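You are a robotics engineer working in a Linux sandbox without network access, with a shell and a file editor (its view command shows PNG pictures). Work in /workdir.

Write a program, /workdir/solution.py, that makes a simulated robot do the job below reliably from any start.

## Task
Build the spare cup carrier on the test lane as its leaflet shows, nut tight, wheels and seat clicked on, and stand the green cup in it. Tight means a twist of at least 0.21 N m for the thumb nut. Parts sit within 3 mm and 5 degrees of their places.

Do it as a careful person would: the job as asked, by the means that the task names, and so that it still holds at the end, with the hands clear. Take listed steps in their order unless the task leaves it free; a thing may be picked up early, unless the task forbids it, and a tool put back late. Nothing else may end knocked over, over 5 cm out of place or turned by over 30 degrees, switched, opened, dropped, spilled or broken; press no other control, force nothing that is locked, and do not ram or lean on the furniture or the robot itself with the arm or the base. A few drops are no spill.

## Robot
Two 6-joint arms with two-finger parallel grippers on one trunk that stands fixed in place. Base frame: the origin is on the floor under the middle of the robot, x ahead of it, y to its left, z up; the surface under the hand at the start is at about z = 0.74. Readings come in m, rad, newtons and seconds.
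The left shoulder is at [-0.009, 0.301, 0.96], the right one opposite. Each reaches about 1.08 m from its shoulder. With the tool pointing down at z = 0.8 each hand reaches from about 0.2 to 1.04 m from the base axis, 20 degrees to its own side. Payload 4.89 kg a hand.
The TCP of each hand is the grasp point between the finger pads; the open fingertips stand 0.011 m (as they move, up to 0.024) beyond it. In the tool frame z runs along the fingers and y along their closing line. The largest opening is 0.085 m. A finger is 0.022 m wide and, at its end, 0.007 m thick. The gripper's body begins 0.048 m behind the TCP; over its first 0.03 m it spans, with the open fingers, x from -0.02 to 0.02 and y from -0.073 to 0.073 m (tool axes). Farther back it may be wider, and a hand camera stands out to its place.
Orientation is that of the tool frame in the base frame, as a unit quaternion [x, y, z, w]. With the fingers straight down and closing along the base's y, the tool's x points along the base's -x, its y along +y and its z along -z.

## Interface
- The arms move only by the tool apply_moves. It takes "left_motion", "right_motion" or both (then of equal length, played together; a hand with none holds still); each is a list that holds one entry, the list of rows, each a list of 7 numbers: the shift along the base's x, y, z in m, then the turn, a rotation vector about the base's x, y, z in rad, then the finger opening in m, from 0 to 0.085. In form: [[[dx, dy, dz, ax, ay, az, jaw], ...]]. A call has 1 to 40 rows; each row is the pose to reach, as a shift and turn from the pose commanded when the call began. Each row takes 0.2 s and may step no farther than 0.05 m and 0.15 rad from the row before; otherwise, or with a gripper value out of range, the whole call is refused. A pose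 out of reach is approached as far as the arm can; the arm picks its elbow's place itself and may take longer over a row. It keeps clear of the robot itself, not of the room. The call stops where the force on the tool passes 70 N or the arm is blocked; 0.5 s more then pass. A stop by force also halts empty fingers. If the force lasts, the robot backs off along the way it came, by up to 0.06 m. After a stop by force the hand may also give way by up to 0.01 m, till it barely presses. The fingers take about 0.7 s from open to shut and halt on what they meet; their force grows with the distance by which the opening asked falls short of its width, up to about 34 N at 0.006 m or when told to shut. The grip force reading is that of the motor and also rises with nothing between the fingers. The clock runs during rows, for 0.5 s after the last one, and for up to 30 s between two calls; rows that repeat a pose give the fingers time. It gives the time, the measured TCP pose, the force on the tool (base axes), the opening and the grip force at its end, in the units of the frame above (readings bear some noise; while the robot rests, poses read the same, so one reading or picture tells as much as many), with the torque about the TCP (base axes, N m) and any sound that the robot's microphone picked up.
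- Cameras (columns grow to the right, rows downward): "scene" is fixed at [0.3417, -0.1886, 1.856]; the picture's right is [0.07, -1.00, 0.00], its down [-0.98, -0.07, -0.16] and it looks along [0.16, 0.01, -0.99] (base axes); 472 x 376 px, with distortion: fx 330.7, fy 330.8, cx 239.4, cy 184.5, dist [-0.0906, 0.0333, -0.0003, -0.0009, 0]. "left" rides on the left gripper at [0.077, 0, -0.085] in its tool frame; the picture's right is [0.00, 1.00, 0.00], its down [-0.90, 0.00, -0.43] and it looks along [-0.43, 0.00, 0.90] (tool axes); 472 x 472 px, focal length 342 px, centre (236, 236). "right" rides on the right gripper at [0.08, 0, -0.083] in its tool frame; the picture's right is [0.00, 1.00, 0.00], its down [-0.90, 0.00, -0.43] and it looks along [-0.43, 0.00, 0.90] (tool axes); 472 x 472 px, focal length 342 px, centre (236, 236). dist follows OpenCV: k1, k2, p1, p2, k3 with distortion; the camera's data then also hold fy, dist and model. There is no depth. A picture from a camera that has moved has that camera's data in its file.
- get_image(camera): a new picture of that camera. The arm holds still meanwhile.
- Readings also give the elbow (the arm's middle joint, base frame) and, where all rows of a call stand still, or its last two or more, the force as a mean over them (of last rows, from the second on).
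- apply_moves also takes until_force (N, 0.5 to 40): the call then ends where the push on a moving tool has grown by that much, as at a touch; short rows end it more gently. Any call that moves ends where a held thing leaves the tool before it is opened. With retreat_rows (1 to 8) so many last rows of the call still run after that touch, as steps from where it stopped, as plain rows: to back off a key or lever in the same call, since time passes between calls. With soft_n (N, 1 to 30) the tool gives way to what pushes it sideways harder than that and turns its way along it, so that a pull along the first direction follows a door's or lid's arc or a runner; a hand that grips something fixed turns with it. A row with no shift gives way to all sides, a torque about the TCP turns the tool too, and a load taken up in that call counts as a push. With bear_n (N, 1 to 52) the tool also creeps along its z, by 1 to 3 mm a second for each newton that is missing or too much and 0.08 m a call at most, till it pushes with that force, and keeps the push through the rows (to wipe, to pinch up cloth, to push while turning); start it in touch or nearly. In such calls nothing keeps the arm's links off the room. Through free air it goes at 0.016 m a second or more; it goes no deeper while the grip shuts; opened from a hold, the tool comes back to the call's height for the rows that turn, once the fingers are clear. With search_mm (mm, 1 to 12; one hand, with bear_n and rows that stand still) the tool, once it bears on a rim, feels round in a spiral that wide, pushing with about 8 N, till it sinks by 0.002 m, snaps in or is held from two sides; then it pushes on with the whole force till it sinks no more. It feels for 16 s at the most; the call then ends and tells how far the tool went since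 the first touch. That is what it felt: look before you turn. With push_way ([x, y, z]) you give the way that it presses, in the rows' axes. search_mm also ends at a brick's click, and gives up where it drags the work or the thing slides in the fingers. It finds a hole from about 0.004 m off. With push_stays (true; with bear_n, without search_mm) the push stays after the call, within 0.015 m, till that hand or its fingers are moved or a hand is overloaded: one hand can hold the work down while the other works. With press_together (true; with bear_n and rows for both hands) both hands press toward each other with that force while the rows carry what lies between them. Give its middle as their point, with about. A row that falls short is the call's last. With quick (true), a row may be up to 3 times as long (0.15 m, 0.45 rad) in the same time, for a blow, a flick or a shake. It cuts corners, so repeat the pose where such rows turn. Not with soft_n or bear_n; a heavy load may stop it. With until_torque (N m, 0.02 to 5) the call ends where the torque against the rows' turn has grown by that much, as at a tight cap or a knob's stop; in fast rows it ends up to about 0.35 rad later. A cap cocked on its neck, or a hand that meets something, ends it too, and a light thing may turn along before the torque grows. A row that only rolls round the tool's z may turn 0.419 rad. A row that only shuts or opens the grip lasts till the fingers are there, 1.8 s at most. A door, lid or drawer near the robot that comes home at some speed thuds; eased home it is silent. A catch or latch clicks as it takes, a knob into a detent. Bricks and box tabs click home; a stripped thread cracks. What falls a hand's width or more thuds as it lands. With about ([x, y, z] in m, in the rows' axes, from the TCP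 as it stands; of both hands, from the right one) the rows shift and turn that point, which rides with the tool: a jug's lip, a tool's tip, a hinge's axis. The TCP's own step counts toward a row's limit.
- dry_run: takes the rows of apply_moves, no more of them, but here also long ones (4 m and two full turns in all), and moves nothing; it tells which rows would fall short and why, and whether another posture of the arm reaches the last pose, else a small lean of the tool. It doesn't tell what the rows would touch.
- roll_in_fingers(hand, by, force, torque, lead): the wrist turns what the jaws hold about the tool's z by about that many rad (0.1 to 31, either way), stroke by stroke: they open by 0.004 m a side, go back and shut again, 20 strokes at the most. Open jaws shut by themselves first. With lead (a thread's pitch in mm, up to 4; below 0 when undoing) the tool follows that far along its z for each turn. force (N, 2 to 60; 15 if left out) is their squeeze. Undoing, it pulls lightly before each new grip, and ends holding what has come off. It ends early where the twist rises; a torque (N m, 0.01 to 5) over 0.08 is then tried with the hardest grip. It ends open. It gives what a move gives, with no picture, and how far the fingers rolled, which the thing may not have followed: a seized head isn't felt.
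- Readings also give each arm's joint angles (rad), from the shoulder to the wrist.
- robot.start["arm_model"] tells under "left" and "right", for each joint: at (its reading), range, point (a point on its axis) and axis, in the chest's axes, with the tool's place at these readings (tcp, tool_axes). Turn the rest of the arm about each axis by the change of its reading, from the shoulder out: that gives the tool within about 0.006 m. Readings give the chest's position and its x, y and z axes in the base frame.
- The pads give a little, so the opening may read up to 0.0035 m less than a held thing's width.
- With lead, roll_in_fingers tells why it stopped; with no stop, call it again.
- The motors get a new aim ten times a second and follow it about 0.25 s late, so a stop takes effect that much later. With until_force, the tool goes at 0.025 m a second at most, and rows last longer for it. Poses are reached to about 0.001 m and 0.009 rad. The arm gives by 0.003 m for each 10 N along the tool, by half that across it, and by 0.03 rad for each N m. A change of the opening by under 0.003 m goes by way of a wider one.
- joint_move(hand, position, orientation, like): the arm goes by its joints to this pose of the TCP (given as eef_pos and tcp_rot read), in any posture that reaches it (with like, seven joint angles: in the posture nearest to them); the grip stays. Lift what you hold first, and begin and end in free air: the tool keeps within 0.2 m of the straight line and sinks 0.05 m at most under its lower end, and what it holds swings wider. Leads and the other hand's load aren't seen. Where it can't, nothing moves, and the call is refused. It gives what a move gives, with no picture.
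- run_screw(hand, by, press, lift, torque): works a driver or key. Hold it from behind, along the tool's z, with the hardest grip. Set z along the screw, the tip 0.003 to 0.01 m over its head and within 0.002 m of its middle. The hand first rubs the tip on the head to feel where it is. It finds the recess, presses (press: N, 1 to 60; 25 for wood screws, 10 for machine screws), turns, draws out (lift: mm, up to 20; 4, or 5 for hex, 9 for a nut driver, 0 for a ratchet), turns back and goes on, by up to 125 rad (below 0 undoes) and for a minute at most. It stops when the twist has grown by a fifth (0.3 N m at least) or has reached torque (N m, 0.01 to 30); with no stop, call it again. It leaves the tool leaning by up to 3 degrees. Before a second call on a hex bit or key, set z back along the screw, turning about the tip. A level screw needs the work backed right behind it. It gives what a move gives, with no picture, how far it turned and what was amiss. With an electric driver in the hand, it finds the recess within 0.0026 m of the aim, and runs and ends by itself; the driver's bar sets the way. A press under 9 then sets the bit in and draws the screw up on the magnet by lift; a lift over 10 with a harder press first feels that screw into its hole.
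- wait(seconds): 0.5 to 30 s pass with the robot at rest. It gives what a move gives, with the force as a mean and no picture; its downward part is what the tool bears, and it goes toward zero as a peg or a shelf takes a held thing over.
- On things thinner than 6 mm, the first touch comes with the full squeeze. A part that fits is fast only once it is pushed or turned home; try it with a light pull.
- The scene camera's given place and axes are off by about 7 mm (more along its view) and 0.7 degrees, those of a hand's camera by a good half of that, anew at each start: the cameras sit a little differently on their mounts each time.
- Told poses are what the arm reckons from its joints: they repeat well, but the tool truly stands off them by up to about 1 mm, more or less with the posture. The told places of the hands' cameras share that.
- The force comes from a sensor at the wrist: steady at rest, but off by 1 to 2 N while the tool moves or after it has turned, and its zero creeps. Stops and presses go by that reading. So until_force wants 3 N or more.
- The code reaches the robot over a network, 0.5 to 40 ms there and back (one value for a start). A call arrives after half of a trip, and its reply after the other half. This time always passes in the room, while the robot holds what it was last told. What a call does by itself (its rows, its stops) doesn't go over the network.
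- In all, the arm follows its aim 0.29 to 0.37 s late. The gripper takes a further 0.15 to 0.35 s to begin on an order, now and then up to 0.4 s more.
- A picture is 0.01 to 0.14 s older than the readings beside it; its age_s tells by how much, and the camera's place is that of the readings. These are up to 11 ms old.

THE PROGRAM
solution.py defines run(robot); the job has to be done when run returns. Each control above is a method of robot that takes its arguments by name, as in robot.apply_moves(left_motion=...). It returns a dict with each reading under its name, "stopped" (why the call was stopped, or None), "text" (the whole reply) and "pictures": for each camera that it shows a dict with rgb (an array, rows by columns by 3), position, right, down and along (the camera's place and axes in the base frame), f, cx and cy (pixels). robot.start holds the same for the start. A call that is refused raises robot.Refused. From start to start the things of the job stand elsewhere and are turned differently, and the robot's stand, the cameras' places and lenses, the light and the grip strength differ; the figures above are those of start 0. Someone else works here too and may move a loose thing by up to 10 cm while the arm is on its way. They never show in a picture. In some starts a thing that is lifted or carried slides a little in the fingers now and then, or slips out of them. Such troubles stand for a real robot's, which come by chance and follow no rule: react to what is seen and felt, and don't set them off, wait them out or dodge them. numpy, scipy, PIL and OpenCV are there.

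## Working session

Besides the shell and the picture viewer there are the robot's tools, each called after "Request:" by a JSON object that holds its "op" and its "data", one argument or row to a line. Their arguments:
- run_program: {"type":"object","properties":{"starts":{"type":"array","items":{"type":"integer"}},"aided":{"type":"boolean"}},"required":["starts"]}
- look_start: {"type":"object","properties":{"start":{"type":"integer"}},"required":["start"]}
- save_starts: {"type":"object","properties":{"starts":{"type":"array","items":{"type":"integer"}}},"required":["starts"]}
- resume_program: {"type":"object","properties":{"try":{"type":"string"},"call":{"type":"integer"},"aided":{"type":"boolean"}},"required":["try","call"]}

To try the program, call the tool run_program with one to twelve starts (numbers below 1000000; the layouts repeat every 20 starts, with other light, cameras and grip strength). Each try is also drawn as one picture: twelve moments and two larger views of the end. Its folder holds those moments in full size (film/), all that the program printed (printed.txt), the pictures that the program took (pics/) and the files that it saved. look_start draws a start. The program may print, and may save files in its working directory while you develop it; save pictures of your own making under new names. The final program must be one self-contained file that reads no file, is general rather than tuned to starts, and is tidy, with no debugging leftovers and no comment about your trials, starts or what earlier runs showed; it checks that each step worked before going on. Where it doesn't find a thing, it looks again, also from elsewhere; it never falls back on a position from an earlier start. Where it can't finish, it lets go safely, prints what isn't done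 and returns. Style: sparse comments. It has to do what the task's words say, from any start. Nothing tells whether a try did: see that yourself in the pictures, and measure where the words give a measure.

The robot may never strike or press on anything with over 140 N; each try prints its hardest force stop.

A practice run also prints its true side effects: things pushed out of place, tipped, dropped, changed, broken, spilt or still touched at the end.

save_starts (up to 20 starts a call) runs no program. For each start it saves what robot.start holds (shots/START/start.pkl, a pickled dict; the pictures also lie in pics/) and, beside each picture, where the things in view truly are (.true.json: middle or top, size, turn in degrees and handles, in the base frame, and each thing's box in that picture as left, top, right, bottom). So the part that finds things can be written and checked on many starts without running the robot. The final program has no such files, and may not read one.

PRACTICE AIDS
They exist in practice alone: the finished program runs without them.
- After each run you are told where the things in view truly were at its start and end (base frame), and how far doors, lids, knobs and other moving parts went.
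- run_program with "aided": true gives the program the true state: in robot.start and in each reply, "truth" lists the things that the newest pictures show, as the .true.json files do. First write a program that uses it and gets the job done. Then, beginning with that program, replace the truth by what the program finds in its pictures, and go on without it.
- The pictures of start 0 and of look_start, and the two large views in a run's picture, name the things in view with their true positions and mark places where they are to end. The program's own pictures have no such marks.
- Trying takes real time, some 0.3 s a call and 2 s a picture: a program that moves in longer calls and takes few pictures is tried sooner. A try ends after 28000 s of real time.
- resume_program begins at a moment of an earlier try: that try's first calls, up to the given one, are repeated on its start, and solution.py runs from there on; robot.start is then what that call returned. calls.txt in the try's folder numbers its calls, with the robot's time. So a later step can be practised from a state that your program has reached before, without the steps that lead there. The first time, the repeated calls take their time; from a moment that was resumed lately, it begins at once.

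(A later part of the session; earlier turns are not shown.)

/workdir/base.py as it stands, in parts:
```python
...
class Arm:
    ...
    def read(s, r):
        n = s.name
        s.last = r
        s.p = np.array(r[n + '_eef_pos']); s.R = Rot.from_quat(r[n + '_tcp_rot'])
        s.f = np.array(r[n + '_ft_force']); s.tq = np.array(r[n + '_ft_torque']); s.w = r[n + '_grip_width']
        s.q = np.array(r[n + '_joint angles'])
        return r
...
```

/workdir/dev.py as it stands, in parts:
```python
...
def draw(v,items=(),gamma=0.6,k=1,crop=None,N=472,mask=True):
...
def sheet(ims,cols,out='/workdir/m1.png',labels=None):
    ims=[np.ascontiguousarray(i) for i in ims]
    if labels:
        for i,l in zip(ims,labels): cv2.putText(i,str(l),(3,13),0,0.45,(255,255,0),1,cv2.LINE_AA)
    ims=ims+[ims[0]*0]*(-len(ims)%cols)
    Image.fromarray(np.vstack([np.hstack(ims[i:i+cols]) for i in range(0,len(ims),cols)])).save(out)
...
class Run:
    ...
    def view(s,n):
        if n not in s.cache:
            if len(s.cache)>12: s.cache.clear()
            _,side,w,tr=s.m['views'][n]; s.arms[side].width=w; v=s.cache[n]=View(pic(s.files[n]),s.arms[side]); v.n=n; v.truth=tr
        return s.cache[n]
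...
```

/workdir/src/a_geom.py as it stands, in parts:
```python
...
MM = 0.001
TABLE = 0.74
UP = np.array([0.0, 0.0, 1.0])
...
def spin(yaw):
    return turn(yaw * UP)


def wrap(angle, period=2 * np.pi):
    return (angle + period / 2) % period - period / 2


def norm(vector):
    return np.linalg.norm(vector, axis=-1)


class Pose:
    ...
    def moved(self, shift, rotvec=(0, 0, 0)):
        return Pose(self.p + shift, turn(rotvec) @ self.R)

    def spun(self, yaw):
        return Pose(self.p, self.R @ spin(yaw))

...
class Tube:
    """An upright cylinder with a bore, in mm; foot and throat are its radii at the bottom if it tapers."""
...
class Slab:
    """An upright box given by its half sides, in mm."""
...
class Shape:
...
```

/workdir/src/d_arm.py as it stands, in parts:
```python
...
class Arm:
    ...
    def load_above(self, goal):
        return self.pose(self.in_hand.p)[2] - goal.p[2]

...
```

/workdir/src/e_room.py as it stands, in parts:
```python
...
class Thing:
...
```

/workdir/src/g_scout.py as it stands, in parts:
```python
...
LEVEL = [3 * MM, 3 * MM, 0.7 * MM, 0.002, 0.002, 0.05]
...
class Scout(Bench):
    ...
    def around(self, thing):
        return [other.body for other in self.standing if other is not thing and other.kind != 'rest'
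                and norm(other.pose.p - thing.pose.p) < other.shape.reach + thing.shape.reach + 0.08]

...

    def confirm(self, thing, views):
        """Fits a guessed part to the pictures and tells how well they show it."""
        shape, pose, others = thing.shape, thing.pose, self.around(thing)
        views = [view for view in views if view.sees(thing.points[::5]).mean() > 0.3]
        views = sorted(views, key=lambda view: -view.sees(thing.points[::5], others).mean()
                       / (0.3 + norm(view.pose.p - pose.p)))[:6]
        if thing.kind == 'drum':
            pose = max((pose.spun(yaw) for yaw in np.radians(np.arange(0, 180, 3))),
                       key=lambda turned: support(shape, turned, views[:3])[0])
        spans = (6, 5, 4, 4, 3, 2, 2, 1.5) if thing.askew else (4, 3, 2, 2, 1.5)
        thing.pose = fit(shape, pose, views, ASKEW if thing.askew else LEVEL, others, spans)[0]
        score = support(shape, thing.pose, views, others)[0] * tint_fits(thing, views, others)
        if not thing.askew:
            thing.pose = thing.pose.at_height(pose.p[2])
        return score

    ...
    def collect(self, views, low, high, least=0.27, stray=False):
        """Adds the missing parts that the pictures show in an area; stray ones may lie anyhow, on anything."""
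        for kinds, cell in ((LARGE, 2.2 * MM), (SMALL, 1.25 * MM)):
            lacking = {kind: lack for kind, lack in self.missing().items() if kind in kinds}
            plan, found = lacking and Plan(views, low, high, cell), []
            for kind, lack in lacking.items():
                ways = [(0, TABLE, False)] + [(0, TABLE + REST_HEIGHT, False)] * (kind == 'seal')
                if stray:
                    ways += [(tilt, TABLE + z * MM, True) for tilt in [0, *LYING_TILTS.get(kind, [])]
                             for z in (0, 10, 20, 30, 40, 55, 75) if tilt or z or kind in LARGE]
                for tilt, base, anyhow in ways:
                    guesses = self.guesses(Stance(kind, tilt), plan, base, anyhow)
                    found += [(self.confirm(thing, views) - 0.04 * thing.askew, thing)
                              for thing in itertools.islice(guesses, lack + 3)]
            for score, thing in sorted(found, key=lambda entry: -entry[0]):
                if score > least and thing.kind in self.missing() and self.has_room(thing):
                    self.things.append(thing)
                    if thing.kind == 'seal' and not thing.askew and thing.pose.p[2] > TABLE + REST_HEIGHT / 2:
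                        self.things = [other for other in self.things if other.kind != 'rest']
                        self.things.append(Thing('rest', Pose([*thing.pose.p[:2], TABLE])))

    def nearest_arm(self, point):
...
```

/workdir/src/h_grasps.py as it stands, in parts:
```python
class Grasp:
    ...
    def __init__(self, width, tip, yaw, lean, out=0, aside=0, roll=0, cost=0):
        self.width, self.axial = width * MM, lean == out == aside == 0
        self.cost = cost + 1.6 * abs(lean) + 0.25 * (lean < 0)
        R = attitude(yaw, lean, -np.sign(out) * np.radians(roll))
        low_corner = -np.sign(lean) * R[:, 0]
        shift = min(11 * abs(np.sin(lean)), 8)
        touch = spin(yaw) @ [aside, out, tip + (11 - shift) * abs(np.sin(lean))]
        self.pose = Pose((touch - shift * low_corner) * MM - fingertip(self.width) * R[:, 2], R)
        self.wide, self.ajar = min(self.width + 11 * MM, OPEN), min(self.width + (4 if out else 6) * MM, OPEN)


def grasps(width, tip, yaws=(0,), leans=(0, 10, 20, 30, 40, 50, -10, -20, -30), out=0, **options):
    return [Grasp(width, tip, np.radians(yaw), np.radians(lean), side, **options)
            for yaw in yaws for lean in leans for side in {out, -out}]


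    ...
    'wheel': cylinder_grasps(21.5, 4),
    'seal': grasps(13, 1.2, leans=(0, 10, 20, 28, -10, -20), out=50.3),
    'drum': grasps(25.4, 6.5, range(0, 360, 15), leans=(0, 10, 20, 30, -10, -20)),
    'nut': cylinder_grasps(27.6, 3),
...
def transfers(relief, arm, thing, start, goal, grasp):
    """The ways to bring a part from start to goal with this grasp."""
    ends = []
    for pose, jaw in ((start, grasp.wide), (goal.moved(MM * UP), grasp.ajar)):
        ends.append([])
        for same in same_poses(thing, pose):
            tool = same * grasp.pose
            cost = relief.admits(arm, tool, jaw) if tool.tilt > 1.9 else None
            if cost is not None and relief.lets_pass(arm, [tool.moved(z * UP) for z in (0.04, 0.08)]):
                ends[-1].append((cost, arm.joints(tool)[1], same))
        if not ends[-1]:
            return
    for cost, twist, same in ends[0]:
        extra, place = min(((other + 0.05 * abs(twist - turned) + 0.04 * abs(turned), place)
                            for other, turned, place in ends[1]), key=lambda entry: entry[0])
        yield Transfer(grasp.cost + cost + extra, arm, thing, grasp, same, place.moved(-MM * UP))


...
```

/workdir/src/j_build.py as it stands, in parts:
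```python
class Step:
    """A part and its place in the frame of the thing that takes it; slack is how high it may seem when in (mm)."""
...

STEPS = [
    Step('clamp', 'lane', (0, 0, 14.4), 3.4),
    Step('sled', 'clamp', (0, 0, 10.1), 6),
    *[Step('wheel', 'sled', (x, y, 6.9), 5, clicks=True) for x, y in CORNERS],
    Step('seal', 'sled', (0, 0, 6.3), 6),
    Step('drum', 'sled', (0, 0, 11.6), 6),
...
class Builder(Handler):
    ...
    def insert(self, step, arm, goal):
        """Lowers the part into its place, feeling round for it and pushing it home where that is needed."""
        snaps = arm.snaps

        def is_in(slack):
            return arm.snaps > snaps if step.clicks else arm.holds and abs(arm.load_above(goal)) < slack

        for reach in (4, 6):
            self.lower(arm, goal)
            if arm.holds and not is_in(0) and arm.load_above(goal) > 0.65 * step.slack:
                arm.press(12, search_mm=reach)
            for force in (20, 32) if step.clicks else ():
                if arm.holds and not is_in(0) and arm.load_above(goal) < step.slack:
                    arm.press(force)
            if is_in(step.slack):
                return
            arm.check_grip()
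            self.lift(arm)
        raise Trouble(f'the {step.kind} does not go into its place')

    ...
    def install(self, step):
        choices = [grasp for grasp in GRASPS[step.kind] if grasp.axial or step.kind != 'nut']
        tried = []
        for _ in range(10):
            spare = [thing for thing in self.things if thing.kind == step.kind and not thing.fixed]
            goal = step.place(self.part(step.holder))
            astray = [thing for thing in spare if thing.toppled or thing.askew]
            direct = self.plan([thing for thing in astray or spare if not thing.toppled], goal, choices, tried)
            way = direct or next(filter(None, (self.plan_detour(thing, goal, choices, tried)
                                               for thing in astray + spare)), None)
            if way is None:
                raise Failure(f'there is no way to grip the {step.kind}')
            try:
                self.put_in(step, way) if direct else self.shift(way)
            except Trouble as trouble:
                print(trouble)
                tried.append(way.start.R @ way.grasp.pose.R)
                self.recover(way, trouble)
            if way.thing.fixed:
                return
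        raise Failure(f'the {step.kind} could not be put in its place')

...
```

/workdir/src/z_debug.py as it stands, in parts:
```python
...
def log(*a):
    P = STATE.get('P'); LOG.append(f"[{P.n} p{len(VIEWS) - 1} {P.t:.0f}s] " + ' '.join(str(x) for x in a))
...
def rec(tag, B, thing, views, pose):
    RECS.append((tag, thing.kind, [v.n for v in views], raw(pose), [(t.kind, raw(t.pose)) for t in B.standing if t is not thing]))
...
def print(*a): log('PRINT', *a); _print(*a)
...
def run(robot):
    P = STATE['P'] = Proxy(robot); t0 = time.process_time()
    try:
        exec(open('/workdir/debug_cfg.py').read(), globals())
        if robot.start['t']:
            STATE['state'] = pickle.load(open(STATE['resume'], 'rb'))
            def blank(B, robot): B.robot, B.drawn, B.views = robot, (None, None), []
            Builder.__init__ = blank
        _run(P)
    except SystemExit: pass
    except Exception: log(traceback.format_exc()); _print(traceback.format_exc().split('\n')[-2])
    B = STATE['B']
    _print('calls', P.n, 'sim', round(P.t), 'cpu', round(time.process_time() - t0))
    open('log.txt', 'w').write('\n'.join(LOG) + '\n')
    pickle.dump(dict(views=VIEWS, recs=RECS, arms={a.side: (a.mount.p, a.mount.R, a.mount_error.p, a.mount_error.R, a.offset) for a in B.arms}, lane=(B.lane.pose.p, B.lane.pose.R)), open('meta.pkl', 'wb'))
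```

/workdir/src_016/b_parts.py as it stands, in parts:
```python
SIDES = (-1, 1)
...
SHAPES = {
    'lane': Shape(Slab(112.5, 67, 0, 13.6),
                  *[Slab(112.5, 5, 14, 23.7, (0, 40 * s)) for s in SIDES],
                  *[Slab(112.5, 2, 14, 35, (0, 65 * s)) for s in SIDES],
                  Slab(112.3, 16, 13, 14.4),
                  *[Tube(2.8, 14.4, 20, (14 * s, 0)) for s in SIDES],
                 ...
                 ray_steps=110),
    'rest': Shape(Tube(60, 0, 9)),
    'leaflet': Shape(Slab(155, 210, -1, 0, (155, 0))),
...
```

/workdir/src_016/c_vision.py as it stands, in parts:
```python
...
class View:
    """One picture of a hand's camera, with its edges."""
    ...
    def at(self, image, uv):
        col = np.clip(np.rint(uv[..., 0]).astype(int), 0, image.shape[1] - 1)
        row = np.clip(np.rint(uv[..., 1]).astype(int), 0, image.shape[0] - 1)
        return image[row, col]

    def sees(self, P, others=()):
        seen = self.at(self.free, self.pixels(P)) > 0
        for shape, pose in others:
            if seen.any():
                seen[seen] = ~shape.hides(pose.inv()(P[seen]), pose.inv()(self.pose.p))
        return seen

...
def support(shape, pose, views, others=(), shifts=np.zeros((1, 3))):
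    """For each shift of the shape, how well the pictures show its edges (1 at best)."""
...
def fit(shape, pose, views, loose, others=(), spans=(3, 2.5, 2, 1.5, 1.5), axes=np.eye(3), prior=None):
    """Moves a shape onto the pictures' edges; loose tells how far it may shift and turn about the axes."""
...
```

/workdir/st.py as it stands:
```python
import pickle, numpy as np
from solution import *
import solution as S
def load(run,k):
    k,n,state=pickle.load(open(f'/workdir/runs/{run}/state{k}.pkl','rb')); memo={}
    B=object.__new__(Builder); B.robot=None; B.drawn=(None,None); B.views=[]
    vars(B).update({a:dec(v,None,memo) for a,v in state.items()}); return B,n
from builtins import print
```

```bash
cd /workdir; cat dev.py; grep -n "\.rgb\|\.grain\|\.light\|\.lines" src/*.py | cut -c1-150
```

```text
import glob,json,pickle,sys,time
for f in sorted(glob.glob('/workdir/src/[a-y]_*.py')): exec(compile(open(f).read(),f,'exec'))
from PIL import Image
np.set_printoptions(precision=4,suppress=True,linewidth=170)
class FakeArm:
    offset=np.zeros(3)
    def rebase(s,o): s.offset=o
    def __init__(s,start,side,err=None):
        p=start['pictures'][side]
        tool=Pose(start[side+'_eef_pos'],Rotation.from_quat(start[side+'_tcp_rot']).as_matrix())
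        s.mount=tool.inv()*Pose(p['position'],Rotation.from_matrix(np.array([p['right'],p['down'],p['along']]).T).as_matrix())
        s.mount_error=Pose([0,0,0]) if err is None else Pose(np.array(err[:3])*MM,turn(np.array(err[3:])*MM)); s.calibrated=err is not None; s.width=0.085
def pic(path):
    p=json.load(open(path.replace('.png','.json'))); p['rgb']=np.array(Image.open(path).convert('RGB')); return p
def shot(i): return pickle.load(open(f'/workdir/shots/{i%20}/start.pkl','rb'))
def truth(i): return json.load(open(f'/workdir/shots/{i%20}/pics/000_scene.true.json'))['things']
def draw(v,items=(),gamma=0.6,k=1,crop=None,N=472,mask=True):
    im=(255*(v.rgb/255.)**gamma).astype('uint8')
    if mask:
        e=(cv2.dilate(v.free,np.ones((3,3),'uint8'))!=v.free); im[e]=(0,255,255)
    A=np.array([[k,0,0],[0,k,0]],float)
    if crop is not None:
        uv=v.pixels(crop[1](np.vstack([p for p,_ in crop[0].rims]))).clip(0,472)
        m=(uv.max(0)+uv.min(0))/2; hs=(uv.max(0)-uv.min(0)).max()/2+14; k=N/2/hs
        A=np.array([[k,0,N/2-k*m[0]],[0,k,N/2-k*m[1]]])
    else: N=int(472*k)
    im=cv2.warpAffine(im,A,(N,N),flags=cv2.INTER_CUBIC)
    for j,(sh,ps) in enumerate(items):
        _,uv,_=v.edges(sh,ps)
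        for u in uv@A[:,:2].T+A[:,2]: cv2.circle(im,tuple((u*16).astype(int).tolist()),13,[(255,0,0),(0,255,0),(255,255,0)][j%3 if crop is not None else 0],-1,cv2.LINE_AA,4)
    return im
def sheet(ims,cols,out='/workdir/m1.png',labels=None):
    ims=[np.ascontiguousarray(i) for i in ims]
    if labels:
        for i,l in zip(ims,labels): cv2.putText(i,str(l),(3,13),0,0.45,(255,255,0),1,cv2.LINE_AA)
    ims=ims+[ims[0]*0]*(-len(ims)%cols)
    Image.fromarray(np.vstack([np.hstack(ims[i:i+cols]) for i in range(0,len(ims),cols)])).save(out)
NAMES={'belt clamp':'clamp','carrier sled':'sled','drum seal':'seal','carrier drum':'drum','ballast weight':'weight','sensor slug':'slug','test cup':'cup','guide wheel':'wheel','thumb nut':'nut','cup seat':'seat'}
def load_run(d,upto=10**9,pick=None):
    m=pickle.load(open(d+'/meta.pkl','rb')); arms={}
    for side,(p,R,ep,eR,*o) in m['arms'].items():
        a=FakeArm.__new__(FakeArm); a.mount=Pose(p,R); a.mount_error=Pose(ep,eR); a.calibrated=True; a.side=side; a.load=None; a.offset=o[0] if o else np.zeros(3); arms[side]=a
    vs=[]
    files=[f for f in sorted(glob.glob(d+'/pics/*.png'),key=lambda f:(int(f.split('/')[-1].split('_')[0]),f)) if 'scene' not in f]
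    for n,((_,side,w,tr),f) in enumerate(zip(m['views'],files)):
        if n>upto or (pick is not None and n not in pick): continue
        arms[side].width=w; v=View(pic(f),arms[side]); v.n=n; v.truth=tr; vs.append(v)
    return vs,Pose(*m['lane']),m
def true_pose(t): return Pose([*t['centre'][:2],TABLE+0.01*(t['name']=='drum seal')],spin(np.radians(t['yaw'])))

def rebench(d,upto=10**9):
    vs,lane,m=load_run(d,upto); B=Builder.__new__(Builder) if 'Builder' in globals() else Scout.__new__(Scout); B.floor=TABLE+.11; B.drawn=None,None; B.active=None; B.views=vs; B.left,B.right=B.arms=(vs[0].arm,vs[1].arm)
    B.lane=Thing('lane',lane); B.lane.fixed=True; B.things=[B.lane]; B.walls=[]; B.leaflet=None
    return B,m
def recal(B):
    for a in B.arms: a.calibrated=False; a.mount_error=Pose([0,0,0]); a.offset=np.zeros(3)
    for a in B.arms: B.adjust(a,[v for v in B.views[2:] if v.arm is a][:8])
class Run:
    def __init__(s,d):
        s.d=d; s.m=m=pickle.load(open(d+'/meta.pkl','rb')); s.arms={}; s.cache={}
        for side,(p,R,ep,eR,o) in m['arms'].items():
            a=FakeArm.__new__(FakeArm); a.mount=Pose(p,R); a.mount_error=Pose(ep,eR); a.calibrated=True; a.side=side; a.offset=o; a.load=None; s.arms[side]=a
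        s.files=[f for f in sorted(glob.glob(d+'/pics/*.png'),key=lambda f:(int(f.split('/')[-1].split('_')[0]),f)) if 'scene' not in f]
        s.lane=Pose(*m['lane'])
        s.recs=[(tag,kind,ns,Pose(*p),[(k,Pose(*q)) for k,q in oth]) for tag,kind,ns,p,oth in m['recs']]
    def view(s,n):
        if n not in s.cache:
            if len(s.cache)>12: s.cache.clear()
            _,side,w,tr=s.m['views'][n]; s.arms[side].width=w; v=s.cache[n]=View(pic(s.files[n]),s.arms[side]); v.n=n; v.truth=tr
        return s.cache[n]
def near(kind,pose,oth): return [(SHAPES[k],q) for k,q in oth if k!='rest' and norm(q.p-pose.p)<SHAPES[k].reach+SHAPES[kind].reach+0.08]
src/c_vision.py:14:        self.rgb = np.asarray(picture['rgb'], np.float32)[..., :3]
src/c_vision.py:15:        self.log = cv2.GaussianBlur(np.log(self.rgb + 12), (0, 0), 0.6)
src/c_vision.py:21:        self.grain = np.hypot(np.minimum(grain, 0.03), 0.004)
src/c_vision.py:23:        self.lines = doubled / (size ** 2 + 1e-12) * crest / (crest + (1.5 * self.grain) ** 2)
src/c_vision.py:24:        self.light = cv2.GaussianBlur(self.rgb.mean(axis=2), (0, 0), 4)
src/c_vision.py:44:        free = np.zeros(self.light.shape, np.uint8)
src/c_vision.py:87:        return shift, (merit[best] > 0) * b ** 2 / (b ** 2 + 0.08 ** 2 + (5 * self.at(self.grain, uv)) ** 2)
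src/c_vision.py:91:        rows, cols = np.indices(self.light.shape, np.float32)
src/c_vision.py:92:        angle = np.angle(self.lines) / 2
src/c_vision.py:96:        lines = np.abs(self.lines) * np.exp(2j * np.arctan2(normal[..., 1], normal[..., 0]))
src/c_vision.py:97:        weight = self.free * np.clip(self.light / 50, 0.1, 1)
src/c_vision.py:107:        weight = view.at(view.free, uv) * np.clip(view.at(view.light, uv) / 50, 0.1, 1)
src/c_vision.py:109:        agreement = [(view.at(view.lines, uv + k * chamfer) * (normal @ [1, -1j]) ** 2).real for k in (-1, 0, 1)]
```

```bash
cd /workdir; python3 - <<'E'
def sub(p,*pairs):
    s=open(p).read()
    for a,b in pairs:
        assert s.count(a)==1,(p,a,s.count(a)); s=s.replace(a,b)
    open(p,'w').write(s)
sub('src/c_vision.py',
("""        self.rgb = np.asarray(picture['rgb'], np.float32)[..., :3]
        self.log = cv2.GaussianBlur(np.log(self.rgb + 12), (0, 0), 0.6)""","""        rgb = np.asarray(picture['rgb'], np.float32)[..., :3]
        self.log = cv2.GaussianBlur(np.log(rgb + 12), (0, 0), 0.6)"""),
("""        self.grain = np.hypot(np.minimum(grain, 0.03), 0.004)
""","""        grain = np.hypot(np.minimum(grain, 0.03), 0.004)
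"""),
("""        self.lines = doubled / (size ** 2 + 1e-12) * crest / (crest + (1.5 * self.grain) ** 2)
        self.light = cv2.GaussianBlur(self.rgb.mean(axis=2), (0, 0), 4)
""","""        self.lines = np.complex64(doubled / (size ** 2 + 1e-12) * crest / (crest + (1.5 * grain) ** 2))
        self.grain = np.float16(grain)
        self.light = np.float16(np.clip(cv2.GaussianBlur(rgb.mean(axis=2), (0, 0), 4) / 50, 0.1, 1))
"""),
("weight = self.free * np.clip(self.light / 50, 0.1, 1)","weight = self.free * np.float32(self.light)"),
("np.clip(view.at(view.light, uv) / 50, 0.1, 1)","np.float32(view.at(view.light, uv))"),
)
sub('src/b_parts.py',("    'rest': Shape(Tube(60, 0, 9)),","    'rest': Shape(*[Slab(5, 52.5, 0, 9.7, (25 * s, 0)) for s in SIDES], Slab(20, 5, 0, 9.7)),"))
E
cat >> dev.py <<'E'
_vi=View.__init__
def _vinit(s,p,a): _vi(s,p,a); s.rgb=np.asarray(p['rgb'])[...,:3]
View.__init__=_vinit
E
cat > t23.py <<'E'
from dev import *
import st
ims=[]
for run in ('019_start20','019_start21','019_start23','019_start25','019_start26','019_start29'):
    R=Run('runs/'+run); rec=[r for r in R.recs if r[1]=='seal' and r[0]=='measure'][1]
    seal=rec[3]; vs=[R.view(n) for n in rec[2]]; sh=SHAPES['rest']; oth=[(SHAPES['seal'],seal)]
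    t0=time.time()
    grid=np.arange(-8,8.1,1)*MM; shifts=np.array(list(itertools.product(grid,grid,[0])))
    base=Pose([*seal.p[:2],TABLE]); poses=[base.spun(y) for y in np.radians(np.arange(0,180,3))]
    sc=np.array([support(sh,p,vs,oth,shifts) for p in poses]); a,b=np.unravel_index(sc.argmax(),sc.shape)
    p=fit(sh,poses[a].moved(shifts[b]),vs,LEVEL,oth)[0]
    print(run,sc.max(),support(sh,p,vs,oth),np.degrees(p.yaw),(p.p-base.p)/MM,time.time()-t0)
    ims.append(draw(vs[0],[(sh,p)],crop=(SHAPES['seal'],seal),N=400))
sheet(ims,3)
E
python3 t23.py
```

```text
019_start20 0.6203639411327339 [0.69] 97.24546173154987 [1.32 0.16 0.38] 1.1890501976013184
019_start21 0.5583519540285669 [0.58] 92.27709919774365 [-1.8  -0.13 -0.22] 0.9234967231750488
019_start23 0.7076321426334353 [0.74] 60.266345633679556 [ 0.99 -0.53 -0.54] 0.8830611705780029
019_start25 0.5588767538516672 [0.61] 101.18429166053545 [-0.75 -0.1  -0.94] 0.8458013534545898
019_start26 0.5303662704050227 [0.6] 97.58097544580221 [-0.1   0.01  0.07] 0.8697876930236816
019_start29 0.5398884194042727 [0.59] 109.21480658194291 [-0.13 -0.14 -0.04] 0.8969402313232422
```

View /workdir/m1.png

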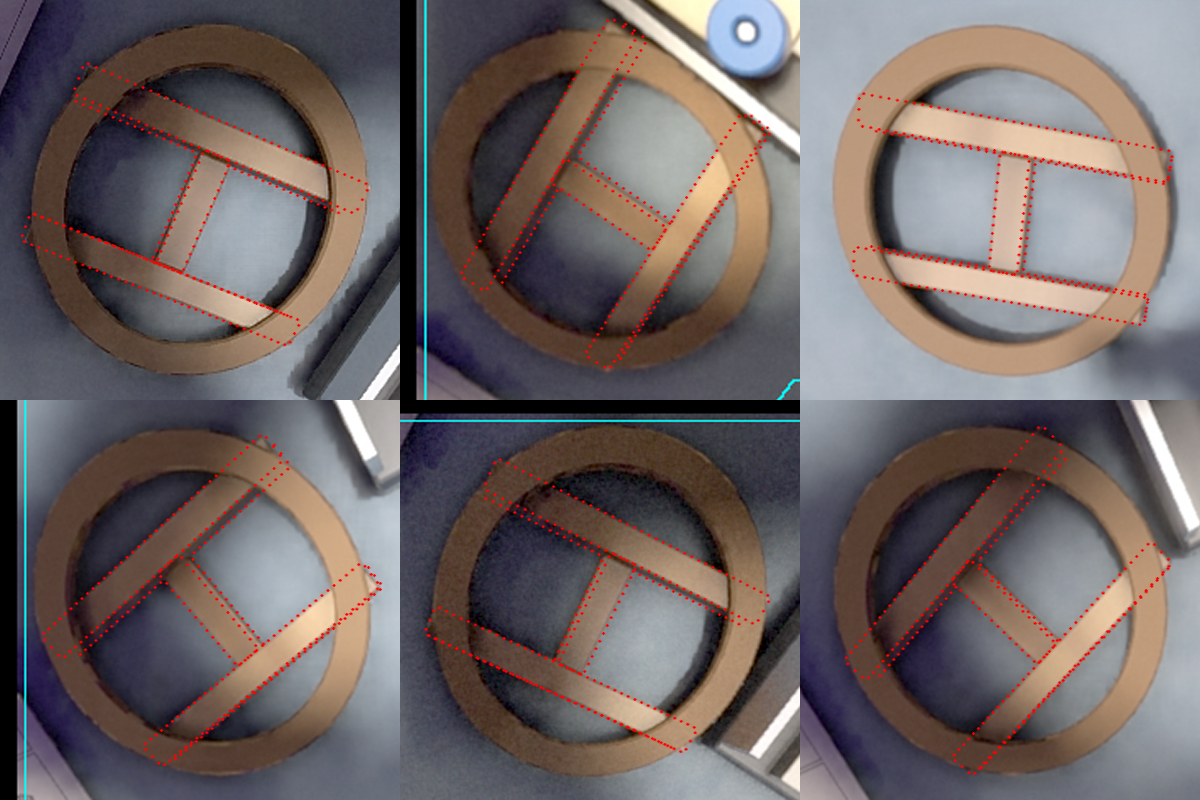

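```bash
cd /workdir; cat > ed.py <<'E'
def sub(p,*pairs):
    s=open(p).read()
    for a,b in pairs:
        assert s.count(a)==1,(p,a,s.count(a)); s=s.replace(a,b)
    open(p,'w').write(s)
E
python3 - <<'E'
from ed import sub
sub('src/b_parts.py',("Slab(20, 5, 0, 9.7)","Slab(20, 5, 0, 6)"))
sub('src/g_scout.py',
("""                        self.things = [other for other in self.things if other.kind != 'rest']
                        self.things.append(Thing('rest', Pose([*thing.pose.p[:2], TABLE])))
""","""                        self.find_rest(thing, views)
"""),
("""    def confirm(self, thing, views):
        \"\"\"Fits a guessed part to the pictures and tells how well they show it.\"\"\"
        shape, pose, others = thing.shape, thing.pose, self.around(thing)
        views = [view for view in views if view.sees(thing.points[::5]).mean() > 0.3]
        views = sorted(views, key=lambda view: -view.sees(thing.points[::5], others).mean()
                       / (0.3 + norm(view.pose.p - pose.p)))[:6]
""","""    def best_views(self, thing, views):
        points, others = thing.points[::5], self.around(thing)
        views = [view for view in views if view.sees(points).mean() > 0.3]
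        return sorted(views, key=lambda v: -v.sees(points, others).mean() / (0.3 + norm(v.pose.p - thing.pose.p)))[:6]

    def find_rest(self, seal, views):
        \"\"\"Finds how the rest lies under the seal, so that the fingers can keep off its bars.\"\"\"
        shape, views = SHAPES['rest'], self.best_views(seal, views)[:3]
        shifts = np.array(list(itertools.product(*[np.arange(-12, 13, 1.5)] * 2, [0]))) * MM
        poses = [Pose([*seal.pose.p[:2], TABLE], spin(yaw)) for yaw in np.radians(np.arange(0, 180, 3))]
        scores = np.array([support(shape, pose, views, [seal.body], shifts) for pose in poses])
        which, shift = np.unravel_index(scores.argmax(), scores.shape)
        self.things = [thing for thing in self.things if thing.kind != 'rest']
        self.things.append(Thing('rest', poses[which].moved(shifts[shift])))

    def confirm(self, thing, views):
        \"\"\"Fits a guessed part to the pictures and tells how well they show it.\"\"\"
        shape, pose, others, views = thing.shape, thing.pose, self.around(thing), self.best_views(thing, views)
"""))
sub('src/h_grasps.py',
("""        self.width, self.axial = width * MM, lean == out == aside == 0
""","""        self.width, self.axial = width * MM, lean == out == aside == 0
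        self.fall = max(2.2 - tip, 1) * MM  # fingers that reach below the part let it go this high
"""),
("""    'seal': grasps(13, 1.2, leans=(0, 10, 20, 28, -10, -20), out=50.3),
""","""    'seal': grasps(13, -1, leans=(0, 5, 10, 20, 28, -5, -10, -20), out=50.3)
    + grasps(13, 0.4, leans=(0, 5, 10, 20, -5, -10), out=50.3, cost=1.2),
"""),
("(goal.moved(MM * UP), grasp.ajar)","(goal.moved(grasp.fall * UP), grasp.ajar)"),
("place.moved(-MM * UP))","place.moved(-grasp.fall * UP))"),
)
sub('src/j_build.py',
("Step('seal', 'sled', (0, 0, 6.3), 6)","Step('seal', 'sled', (0, 0, 6.3), 8)"),
("return arm.snaps > snaps if step.clicks else arm.holds and abs(arm.load_above(goal)) < slack","return arm.snaps > snaps if step.clicks else abs(arm.load_above(goal)) < slack"),
("""            if arm.holds and not is_in(0) and arm.load_above(goal) > 0.65 * step.slack:""","""            if arm.holds and not is_in(0) and arm.load_above(goal) > 0.65 * step.slack:"""),
("""            astray = [thing for thing in spare if thing.toppled or thing.askew]
""","""            astray = [thing for thing in spare if thing.toppled or thing.askew]
            for thing in astray:
                if step.has_dropped_in(thing, goal):
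                    thing.fixed, thing.askew, thing.pose = True, False, Pose([*thing.pose.p[:2], goal.p[2]], goal.R)
                    return
"""),
("""

STEPS = [""","""
    def has_dropped_in(self, thing, goal):
        \"\"\"Whether a part that left the fingers lies just where it belongs and needs nothing more.\"\"\"
        aligned = thing.shape.round or abs(wrap(thing.pose.yaw - goal.yaw, np.pi)) < 0.05
        there = norm(thing.pose.p - goal.p) < 2.5 * MM and thing.pose.tilt < 0.06 and aligned
        return there and not self.clicks and self.kind != 'nut'


STEPS = ["""))
sub('src/z_debug.py',("'cpu', round(time.process_time() - t0))","'cpu', round(time.process_time() - t0), 'MB', __import__('resource').getrusage(0).ru_maxrss // 1024)"))
E
./build.sh; cat t13.py
```

```text
1786 solution.py
from dev import *
lanes=pickle.load(open('lanes.pkl','rb'))
class R: pass
def alltruth(i):
    T=[]
    for f in glob.glob(f'shots/{i}/pics/*.true.json'):
        for t in json.load(open(f))['things']:
            if not any(u['name']==t['name'] and norm(np.subtract(u['centre'],t['centre']))<0.003 for u in T): T.append(t)
    return T
def setup(i):
    r=R(); r.start=shot(i); B=Builder(r); B.find_lane(); p=B.lane.pose.p
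    B.lane.pose=Pose([0.582+0.05*round((p[0]-0.582)/0.05),-0.09+0.05*round((p[1]+0.09)/0.05),TABLE],spin(np.pi/2)); p=B.lane.pose.p
    B.leaflet=Thing('leaflet',Pose(p+[0.22,0,0],turn([0,-np.pi/3,0])))
    B.walls=[(p+[0,-0.498,0],np.array([0,-1.,0])),(p+[0.375,0,0],np.array([1.,0,0]))]
    for t in alltruth(i):
        if t['name'] in NAMES: B.things.append(Thing(NAMES[t['name']],true_pose(t)))
        if t['name']=='seal rest': B.things.append(Thing('rest',true_pose(t)))
    B.headroom=0; B.field=cv2.convexHull(np.float32([thing.pose.p[:2] / MM for thing in B.things]))
    return B
def dry(B):
    out=[]
    def desc(w): return f'{w.arm.side[0]}{180-np.degrees((w.start*w.grasp.pose).tilt):.0f}/{w.cost:.1f}'
    def put_in(step,way):
        if way.cost>0.7: out.append(f'{step.kind}:{desc(way)}')
        way.thing.pose=way.goal; way.thing.fixed=True; B.active=way.arm
    def shift(way): out.append(f'SHIFT-{way.thing.kind}:{desc(way)}'); way.thing.pose=way.goal; B.active=way.arm
    B.put_in,B.shift=put_in,shift
    for step in STEPS:
        try:
            if not any(t.kind==step.kind and not t.fixed for t in B.things): raise Trouble('unseen')
            t0=time.time(); B.install(step)
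            if time.time()-t0>8: out.append(f'({time.time()-t0:.0f}s)')
        except Trouble as t:
            c=[t for t in B.things if t.kind==step.kind and not t.fixed]
            out.append(f'{step.kind}:NONE{(c[0].pose.p-B.lane.pose.p)[:2].round(3)}' if c else step.kind+'?')
            if c: B.things.remove(c[0])
            th=Thing(step.kind,step.place(B.part(step.holder))); th.fixed=True; B.things.append(th)
    return ' '.join(out)
def one(i):
    B=setup(i); t0=time.time(); return f'{i} {B.lane.pose.p[:2]} {dry(B)} {round(time.time()-t0)}s'
if __name__=='__main__':
    cv2.setNumThreads(1)
    with multiprocessing.Pool() as p:
        for l in p.imap(one,list(map(int,sys.argv[1:])) or range(20)): print(l,flush=True)
```

```bash
cd /workdir; sed -i "s/if way.cost>0.7: out/if way.cost>0.7 or step.kind=='seal': out/" t13.py; time OMP_NUM_THREADS=1 python3 t13.py
```

```text
0 [ 0.582 -0.09 ] SHIFT-cup:r7/0.6 seal:r10/0.4 14s
1 [ 0.682 -0.14 ] wheel:r40/1.7 seal:r10/0.4 SHIFT-nut:r10/0.3 SHIFT-cup:r7/0.6 weight:r10/0.7 slug:r15/1.0 9s
2 [ 0.832 -0.09 ] seal:r10/0.4 SHIFT-nut:r20/0.6 cup:r21/1.2 9s
3 [ 0.682 -0.14 ] wheel:r30/0.9 seal:r10/0.3 slug:r30/1.7 10s
4 [ 0.582 -0.14 ] SHIFT-cup:r7/0.6 clamp:r30/2.0 wheel:r15/0.9 seal:r10/0.4 15s
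5 [ 0.632 -0.09 ] seal:r10/0.4 slug:r30/1.7 8s
6 [ 0.582 -0.09 ] seal:r10/0.4 slug:r30/1.8 cup:r21/1.2 9s
7 [ 0.732 -0.09 ] seal:r10/0.3 SHIFT-nut:r30/0.9 12s
8 [ 0.732 -0.09 ] seal:r10/0.3 10s
9 [ 0.682 -0.19 ] clamp:r30/1.2 seal:r10/0.4 SHIFT-nut:l15/1.0 9s
10 [ 0.632 -0.09 ] seal:r10/0.3 8s
11 [ 0.682 -0.09 ] wheel:r40/1.2 seal:r10/0.3 weight:r30/1.0 slug:r15/0.9 8s
12 [ 0.682 -0.09 ] seal:r10/0.4 slug:r30/1.7 6s
13 [ 0.682 -0.14 ] wheel:r30/1.1 seal:r10/0.4 slug:l0/1.2 8s
14 [ 0.632 -0.09 ] seal:r10/0.3 SHIFT-nut:r20/0.7 slug:r40/2.2 10s
15 [ 0.632 -0.09 ] seal:r10/0.4 slug:r15/1.2 7s
16 [ 0.732 -0.09 ] wheel:r30/0.9 seal:r10/0.3 slug:r15/1.0 8s
17 [ 0.732 -0.09 ] seal:r10/0.4 slug:r15/1.0 9s
18 [ 0.632 -0.09 ] clamp:r30/1.2 seal:r10/0.4 7s
19 [ 0.632 -0.14 ] wheel:r20/0.8 seal:r10/0.3 9s
real	2m21.967s
user	4m26.393s
sys	0m8.354s
```

Request:
{"op": "run_program", "data": {
  "starts": [21,23,24,26,27,28],
  "aided": true
}}

```text
start 21: the program ran to its end; ended at 852 s after 488 calls; force stops 0; side effects: none; picture: runs/020_start21/film.png
truly, at the start (base frame, m): belt clamp middle [0.422, -0.422, 0.761], turned -164.0 degrees; carrier sled middle [0.63, 0.077, 0.761], turned 51.0 degrees; drum seal middle [0.808, -0.09, 0.752], turned -88.0 degrees; carrier drum middle [0.868, 0.167, 0.759], turned 1.0 degrees; ballast weight middle [0.583, -0.361, 0.751], turned -28.0 degrees; sensor slug middle [0.588, -0.538, 0.753], turned -20.0 degrees; ballast weight middle [0.981, -0.436, 0.751], turned 115.0 degrees; sensor slug middle [0.52, -0.337, 0.753], turned -76.0 degrees; test cup middle [0.885, -0.435, 0.793], turned -99.0 degrees; guide wheel middle [0.525, -0.148, 0.747], turned -72.0 degrees; guide wheel middle [0.765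, -0.406, 0.747], turned -107.0 degrees; guide wheel middle [0.606, -0.295, 0.747], turned -139.0 degrees; guide wheel middle [0.836, -0.541, 0.747], turned -165.0 degrees; thumb nut middle [0.663, -0.499, 0.747], turned -59.0 degrees; cup seat middle [0.822, -0.245, 0.754], turned 90.0 degrees
truly, at the end (base frame, m): belt clamp middle [0.682, -0.14, 0.775], turned -89.0 degrees; carrier sled middle [0.683, -0.139, 0.785], turned 91.0 degrees; carrier drum middle [0.683, -0.139, 0.795], turned -89.0 degrees; ballast weight middle [0.583, -0.361, 0.751], turned -28.0 degrees; sensor slug middle [0.588, -0.538, 0.753], turned -20.0 degrees; ballast weight middle [0.981, -0.436, 0.751], turned 115.0 degrees; sensor slug middle [0.52, -0.337, 0.753], turned -76.0 degrees; test cup middle [0.885, -0.435, 0.793], turned -99.0 degrees; guide wheel middle [0.731, -0.078, 0.779], turned -71.0 degrees; guide wheel middle [0.631, -0.08, 0.779], turned -77.0 degrees; guide wheel middle [0.634, -0.2, 0.779], turned -130.0 degrees; guide wheel middle [0.734, -0.198, 0.779], turned -165.0 degrees; thumb nut middle [0.712, -0.407, 0.747], turned 45.0 degrees; cup seat middle [0.822, -0.245, 0.754], turned 90.0 degrees; orange valve cap middle [0.612, 0.37, 0.756], turned 90.0 degrees; yellow valve cap middle [0.612, 0.43, 0.756], turned 90.0 degrees
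the right arm did not get through (stopped in row 4 (right hand): the held thing left the tool; the commanded pose is now the measured one)
the right arm did not get through (stopped in row 7 (right hand): the held thing left the tool; the commanded pose is now the measured one)
the right arm did not get through (stopped in row 8 (right hand): the held thing left the tool; the commanded pose is now the measured one)
the nut does not go into its place
the nut does not go into its place
the nut does not go into its place
the nut does not go into its place
the nut does not go into its place
the nut does not go into its place
the nut does not go into its place
stopped: the nut could not be put in its place
not done: nut, weight, weight, slug, slug, seat, cup
calls 488 sim 852 cpu 150 MB 577

start 23: the program ran to its end; ended at 800 s after 381 calls; force stops 0; side effects: none; picture: runs/020_start23/film.png
truly, at the start (base frame, m): belt clamp middle [0.478, -0.467, 0.761], turned -6.0 degrees; carrier sled middle [0.566, 0.181, 0.761], turned -172.0 degrees; drum seal middle [0.809, 0.033, 0.752], turned -120.0 degrees; carrier drum middle [0.767, 0.203, 0.759], turned -176.0 degrees; ballast weight middle [0.571, 0.025, 0.751], turned -25.0 degrees; sensor slug middle [0.91, -0.436, 0.753], turned -151.0 degrees; ballast weight middle [0.618, -0.426, 0.751], turned -49.0 degrees; sensor slug middle [0.573, -0.584, 0.753], turned 37.0 degrees; test cup middle [0.565, -0.276, 0.793], turned 53.0 degrees; guide wheel middle [0.82, -0.558, 0.747], turned -132.0 degrees; guide wheel middle [0.693, -0.407, 0.747], turned -83.0 degrees; guide wheel middle [0.669, -0.363, 0.747], turned 171.0 degrees; guide wheel middle [0.713, -0.548, 0.747], turned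 84.0 degrees; thumb nut middle [0.555, -0.157, 0.747], turned 179.0 degrees; cup seat middle [0.8, -0.29, 0.754], turned 102.0 degrees; seal rest middle [0.809, 0.033, 0.745], turned -120.0 degrees
truly, at the end (base frame, m): belt clamp middle [0.682, -0.14, 0.775], turned 88.0 degrees; carrier sled middle [0.682, -0.14, 0.785], turned 89.0 degrees; carrier drum middle [0.682, -0.14, 0.795], turned 89.0 degrees; ballast weight middle [0.683, -0.106, 0.791], turned -35.0 degrees; test cup middle [0.682, -0.142, 0.872], turned 69.0 degrees; guide wheel middle [0.731, -0.201, 0.779], turned -111.0 degrees; guide wheel middle [0.633, -0.079, 0.779], turned -54.0 degrees; guide wheel middle [0.733, -0.081, 0.779], turned -167.0 degrees; guide wheel middle [0.631, -0.199, 0.779], turned 113.0 degrees; thumb nut middle [0.682, -0.14, 0.801], turned 169.0 degrees; cup seat middle [0.682, -0.14, 0.823], turned 117.0 degrees; orange valve cap middle [0.612, 0.37, 0.756], turned 90.0 degrees; yellow valve cap middle [0.612, 0.43, 0.756], turned 90.0 degrees; red valve cap middle [0.612, 0.49, 0.756], turned 90.0 degrees
the slug is not seen in its place
the carrier is built and the cup stands in it
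calls 381 sim 800 cpu 98 MB 578

start 24: the program ran to its end; ended at 413 s after 226 calls; force stops 0; side effects: none; picture: runs/020_start24/film.png
truly, at the start (base frame, m): belt clamp middle [0.625, -0.575, 0.761], turned -16.0 degrees; carrier sled middle [0.459, 0.014, 0.761], turned 83.0 degrees; drum seal middle [0.708, -0.097, 0.752], turned -91.0 degrees; carrier drum middle [0.688, 0.175, 0.759], turned 167.0 degrees; ballast weight middle [0.55, -0.346, 0.751], turned -65.0 degrees; sensor slug middle [0.382, -0.415, 0.753], turned 6.0 degrees; ballast weight middle [0.489, -0.465, 0.751], turned 162.0 degrees; sensor slug middle [0.427, -0.124, 0.753], turned -68.0 degrees; test cup middle [0.714, -0.48, 0.793], turned 19.0 degrees; guide wheel middle [0.379, -0.491, 0.747], turned -97.0 degrees; guide wheel middle [0.314, -0.518, 0.747], turned 49.0 degrees; guide wheel middle [0.527, -0.27, 0.747], turned 157.0 degrees; guide wheel middle [0.57, -0.446, 0.747], turned 121.0 degrees; thumb nut middle [0.495, -0.321, 0.747], turned -115.0 degrees; cup seat middle [0.707, -0.297, 0.754], turned 73.0 degrees; seal rest middle [0.708, -0.097, 0.745], turned -91.0 degrees
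truly, at the end (base frame, m): belt clamp middle [0.586, -0.143, 0.783], turned -91.0 degrees; carrier sled middle [0.586, -0.144, 0.792], turned 89.0 degrees; drum seal middle [0.708, -0.097, 0.752], turned -91.0 degrees; carrier drum middle [0.688, 0.175, 0.759], turned 167.0 degrees; ballast weight middle [0.55, -0.346, 0.751], turned -65.0 degrees; sensor slug middle [0.382, -0.415, 0.753], turned 6.0 degrees; ballast weight middle [0.489, -0.465, 0.751], turned 162.0 degrees; sensor slug middle [0.427, -0.124, 0.753], turned -68.0 degrees; test cup middle [0.413, -0.259, 0.793], turned 44.0 degrees; guide wheel middle [0.537, -0.083, 0.781], turned -37.0 degrees; guide wheel middle [0.536, -0.203, 0.781], turned 110.0 degrees; guide wheel middle [0.559, -0.441, 0.747], turned 77.0 degrees; guide wheel middle [0.637, -0.084, 0.789], turned 158.0 degrees; thumb nut middle [0.495, -0.321, 0.747], turned -115.0 degrees; cup seat middle [0.707, -0.297, 0.754], turned 73.0 degrees; orange valve cap middle [0.512, 0.37, 0.756], turned 90.0 degrees
the wheel does not go into its place
the wheel did not come down on the table
the wheel did not come down on the table
the wheel did not come down on the table
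the wheel did not come down on the table
stopped: the wheel cannot be set down
not done: wheel, seal, drum, nut, weight, weight, slug, slug, seat, cup
calls 226 sim 413 cpu 71 MB 577

start 26: the program ran to its end; ended at 821 s after 390 calls; force stops 0; side effects: none; picture: runs/020_start26/film.png
truly, at the start (base frame, m): belt clamp middle [0.613, -0.416, 0.761], turned -167.0 degrees; carrier sled middle [0.416, 0.166, 0.761], turned 168.0 degrees; drum seal middle [0.712, 0.009, 0.752], turned -82.0 degrees; carrier drum middle [0.726, 0.214, 0.759], turned -173.0 degrees; ballast weight middle [0.753, -0.315, 0.751], turned -70.0 degrees; sensor slug middle [0.646, -0.501, 0.753], turned 158.0 degrees; ballast weight middle [0.337, -0.364, 0.751], turned -73.0 degrees; sensor slug middle [0.458, -0.188, 0.753], turned 140.0 degrees; test cup middle [0.551, -0.51, 0.793], turned 15.0 degrees; guide wheel middle [0.611, -0.325, 0.747], turned -100.0 degrees; guide wheel middle [0.44, -0.324, 0.747], turned -18.0 degrees; guide wheel middle [0.726, -0.452, 0.747], turned 102.0 degrees; guide wheel middle [0.51, -0.323, 0.747], turned -102.0 degrees; thumb nut middle [0.553, -0.269, 0.747], turned -71.0 degrees; cup seat middle [0.712, -0.185, 0.754], turned 85.0 degrees; seal rest middle [0.712, 0.009, 0.745], turned -82.0 degrees
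truly, at the end (base frame, m): belt clamp middle [0.582, -0.091, 0.775], turned -91.0 degrees; carrier sled middle [0.582, -0.091, 0.785], turned 89.0 degrees; carrier drum middle [0.582, -0.091, 0.795], turned 89.0 degrees; sensor slug middle [0.545, -0.091, 0.793], turned 148.0 degrees; test cup middle [0.583, -0.091, 0.872], turned 51.0 degrees; guide wheel middle [0.533, -0.03, 0.779], turned -72.0 degrees; guide wheel middle [0.631, -0.152, 0.779], turned 124.0 degrees; guide wheel middle [0.531, -0.15, 0.779], turned -80.0 degrees; thumb nut middle [0.582, -0.091, 0.801], turned -71.0 degrees; cup seat middle [0.582, -0.091, 0.823], turned 94.0 degrees; orange valve cap middle [0.512, 0.42, 0.756], turned 90.0 degrees; yellow valve cap middle [0.512, 0.48, 0.756], turned 90.0 degrees; red valve cap middle [0.512, 0.54, 0.756], turned 90.0 degrees; pilot lens middle [0.607, 0.42, 0.751], turned 90.0 degrees; diffuser middle [0.607, 0.49, 0.753], turned 90.0 degrees
the slug is not seen in its place
the carrier is built and the cup stands in it
calls 390 sim 821 cpu 99 MB 575

start 27: the program ran to its end; ended at 1784 s after 429 calls; force stops 0; side effects: none; picture: runs/020_start27/film.png
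truly, at the start (base frame, m): belt clamp middle [0.944, -0.385, 0.761], turned -170.0 degrees; carrier sled middle [0.705, 0.18, 0.761], turned -144.0 degrees; drum seal middle [0.874, -0.002, 0.752], turned -90.0 degrees; carrier drum middle [0.943, 0.259, 0.759], turned 177.0 degrees; ballast weight middle [0.842, -0.276, 0.751], turned -138.0 degrees; sensor slug middle [0.592, -0.131, 0.753], turned -22.0 degrees; ballast weight middle [0.666, -0.225, 0.751], turned 126.0 degrees; sensor slug middle [0.925, -0.325, 0.753], turned 73.0 degrees; test cup middle [0.889, -0.47, 0.793], turned -84.0 degrees; guide wheel middle [0.535, -0.13, 0.747], turned -123.0 degrees; guide wheel middle [0.51, -0.251, 0.747], turned 38.0 degrees; guide wheel middle [0.619, -0.317, 0.747], turned -70.0 degrees; guide wheel middle [0.666, -0.3, 0.747], turned -85.0 degrees; thumb nut middle [0.674, -0.515, 0.747], turned 76.0 degrees; cup seat middle [0.867, -0.175, 0.754], turned 86.0 degrees; orange valve cap middle [0.662, 0.42, 0.756], turned 90.0 degrees
truly, at the end (base frame, m): belt clamp middle [0.732, -0.09, 0.775], turned -91.0 degrees; carrier sled middle [0.732, -0.09, 0.785], turned -91.0 degrees; carrier drum middle [0.732, -0.09, 0.795], turned 88.0 degrees; ballast weight middle [0.733, -0.057, 0.791], turned -124.0 degrees; sensor slug middle [0.694, -0.089, 0.793], turned -24.0 degrees; ballast weight middle [0.732, -0.123, 0.791], turned 131.0 degrees; test cup middle [0.731, -0.088, 0.872], turned -55.0 degrees; guide wheel middle [0.78, -0.151, 0.779], turned -132.0 degrees; guide wheel middle [0.68, -0.148, 0.779], turned 44.0 degrees; guide wheel middle [0.783, -0.031, 0.779], turned -51.0 degrees; guide wheel middle [0.683, -0.028, 0.779], turned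 -64.0 degrees; cup seat middle [0.732, -0.09, 0.823], turned 94.0 degrees
the carrier is built and the cup stands in it
calls 429 sim 1784 cpu 91 MB 579

start 28: the program ran to its end; ended at 749 s after 372 calls; force stops 0; side effects: none; picture: runs/020_start28/film.png
truly, at the start (base frame, m): belt clamp middle [0.56, -0.324, 0.761], turned -170.0 degrees; carrier sled middle [0.631, 0.121, 0.761], turned -105.0 degrees; drum seal middle [0.845, 0.085, 0.752], turned -81.0 degrees; carrier drum middle [0.85, 0.256, 0.759], turned 176.0 degrees; ballast weight middle [0.629, -0.211, 0.751], turned -125.0 degrees; sensor slug middle [0.546, -0.267, 0.753], turned 158.0 degrees; ballast weight middle [0.508, -0.191, 0.751], turned 60.0 degrees; sensor slug middle [0.827, -0.389, 0.753], turned -32.0 degrees; test cup middle [0.952, -0.393, 0.793], turned 33.0 degrees; guide wheel middle [0.705, -0.369, 0.747], turned -45.0 degrees; guide wheel middle [0.596, -0.152, 0.747], turned 93.0 degrees; guide wheel middle [0.614, 0.002, 0.747], turned 141.0 degrees; guide wheel middle [0.577, -0.484, 0.747], turned 44.0 degrees; thumb nut middle [0.719, -0.29, 0.747], turned -173.0 degrees; cup seat middle [0.86, -0.166, 0.754], turned 100.0 degrees; seal rest middle [0.845, 0.085, 0.745], turned -81.0 degrees
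truly, at the end (base frame, m): belt clamp middle [0.732, -0.09, 0.775], turned -91.0 degrees; carrier sled middle [0.732, -0.09, 0.785], turned -90.0 degrees; carrier drum middle [0.732, -0.09, 0.795], turned 89.0 degrees; ballast weight middle [0.733, -0.058, 0.791], turned -116.0 degrees; sensor slug middle [0.77, -0.091, 0.793], turned -9.0 degrees; test cup middle [0.734, -0.09, 0.872], turned 54.0 degrees; guide wheel middle [0.682, -0.15, 0.779], turned -23.0 degrees; guide wheel middle [0.683, -0.03, 0.779], turned 101.0 degrees; guide wheel middle [0.783, -0.03, 0.779], turned 133.0 degrees; guide wheel middle [0.782, -0.15, 0.779], turned 74.0 degrees; cup seat middle [0.732, -0.09, 0.823], turned 107.0 degrees
the carrier is built and the cup stands in it
calls 372 sim 749 cpu 86 MB 577
```

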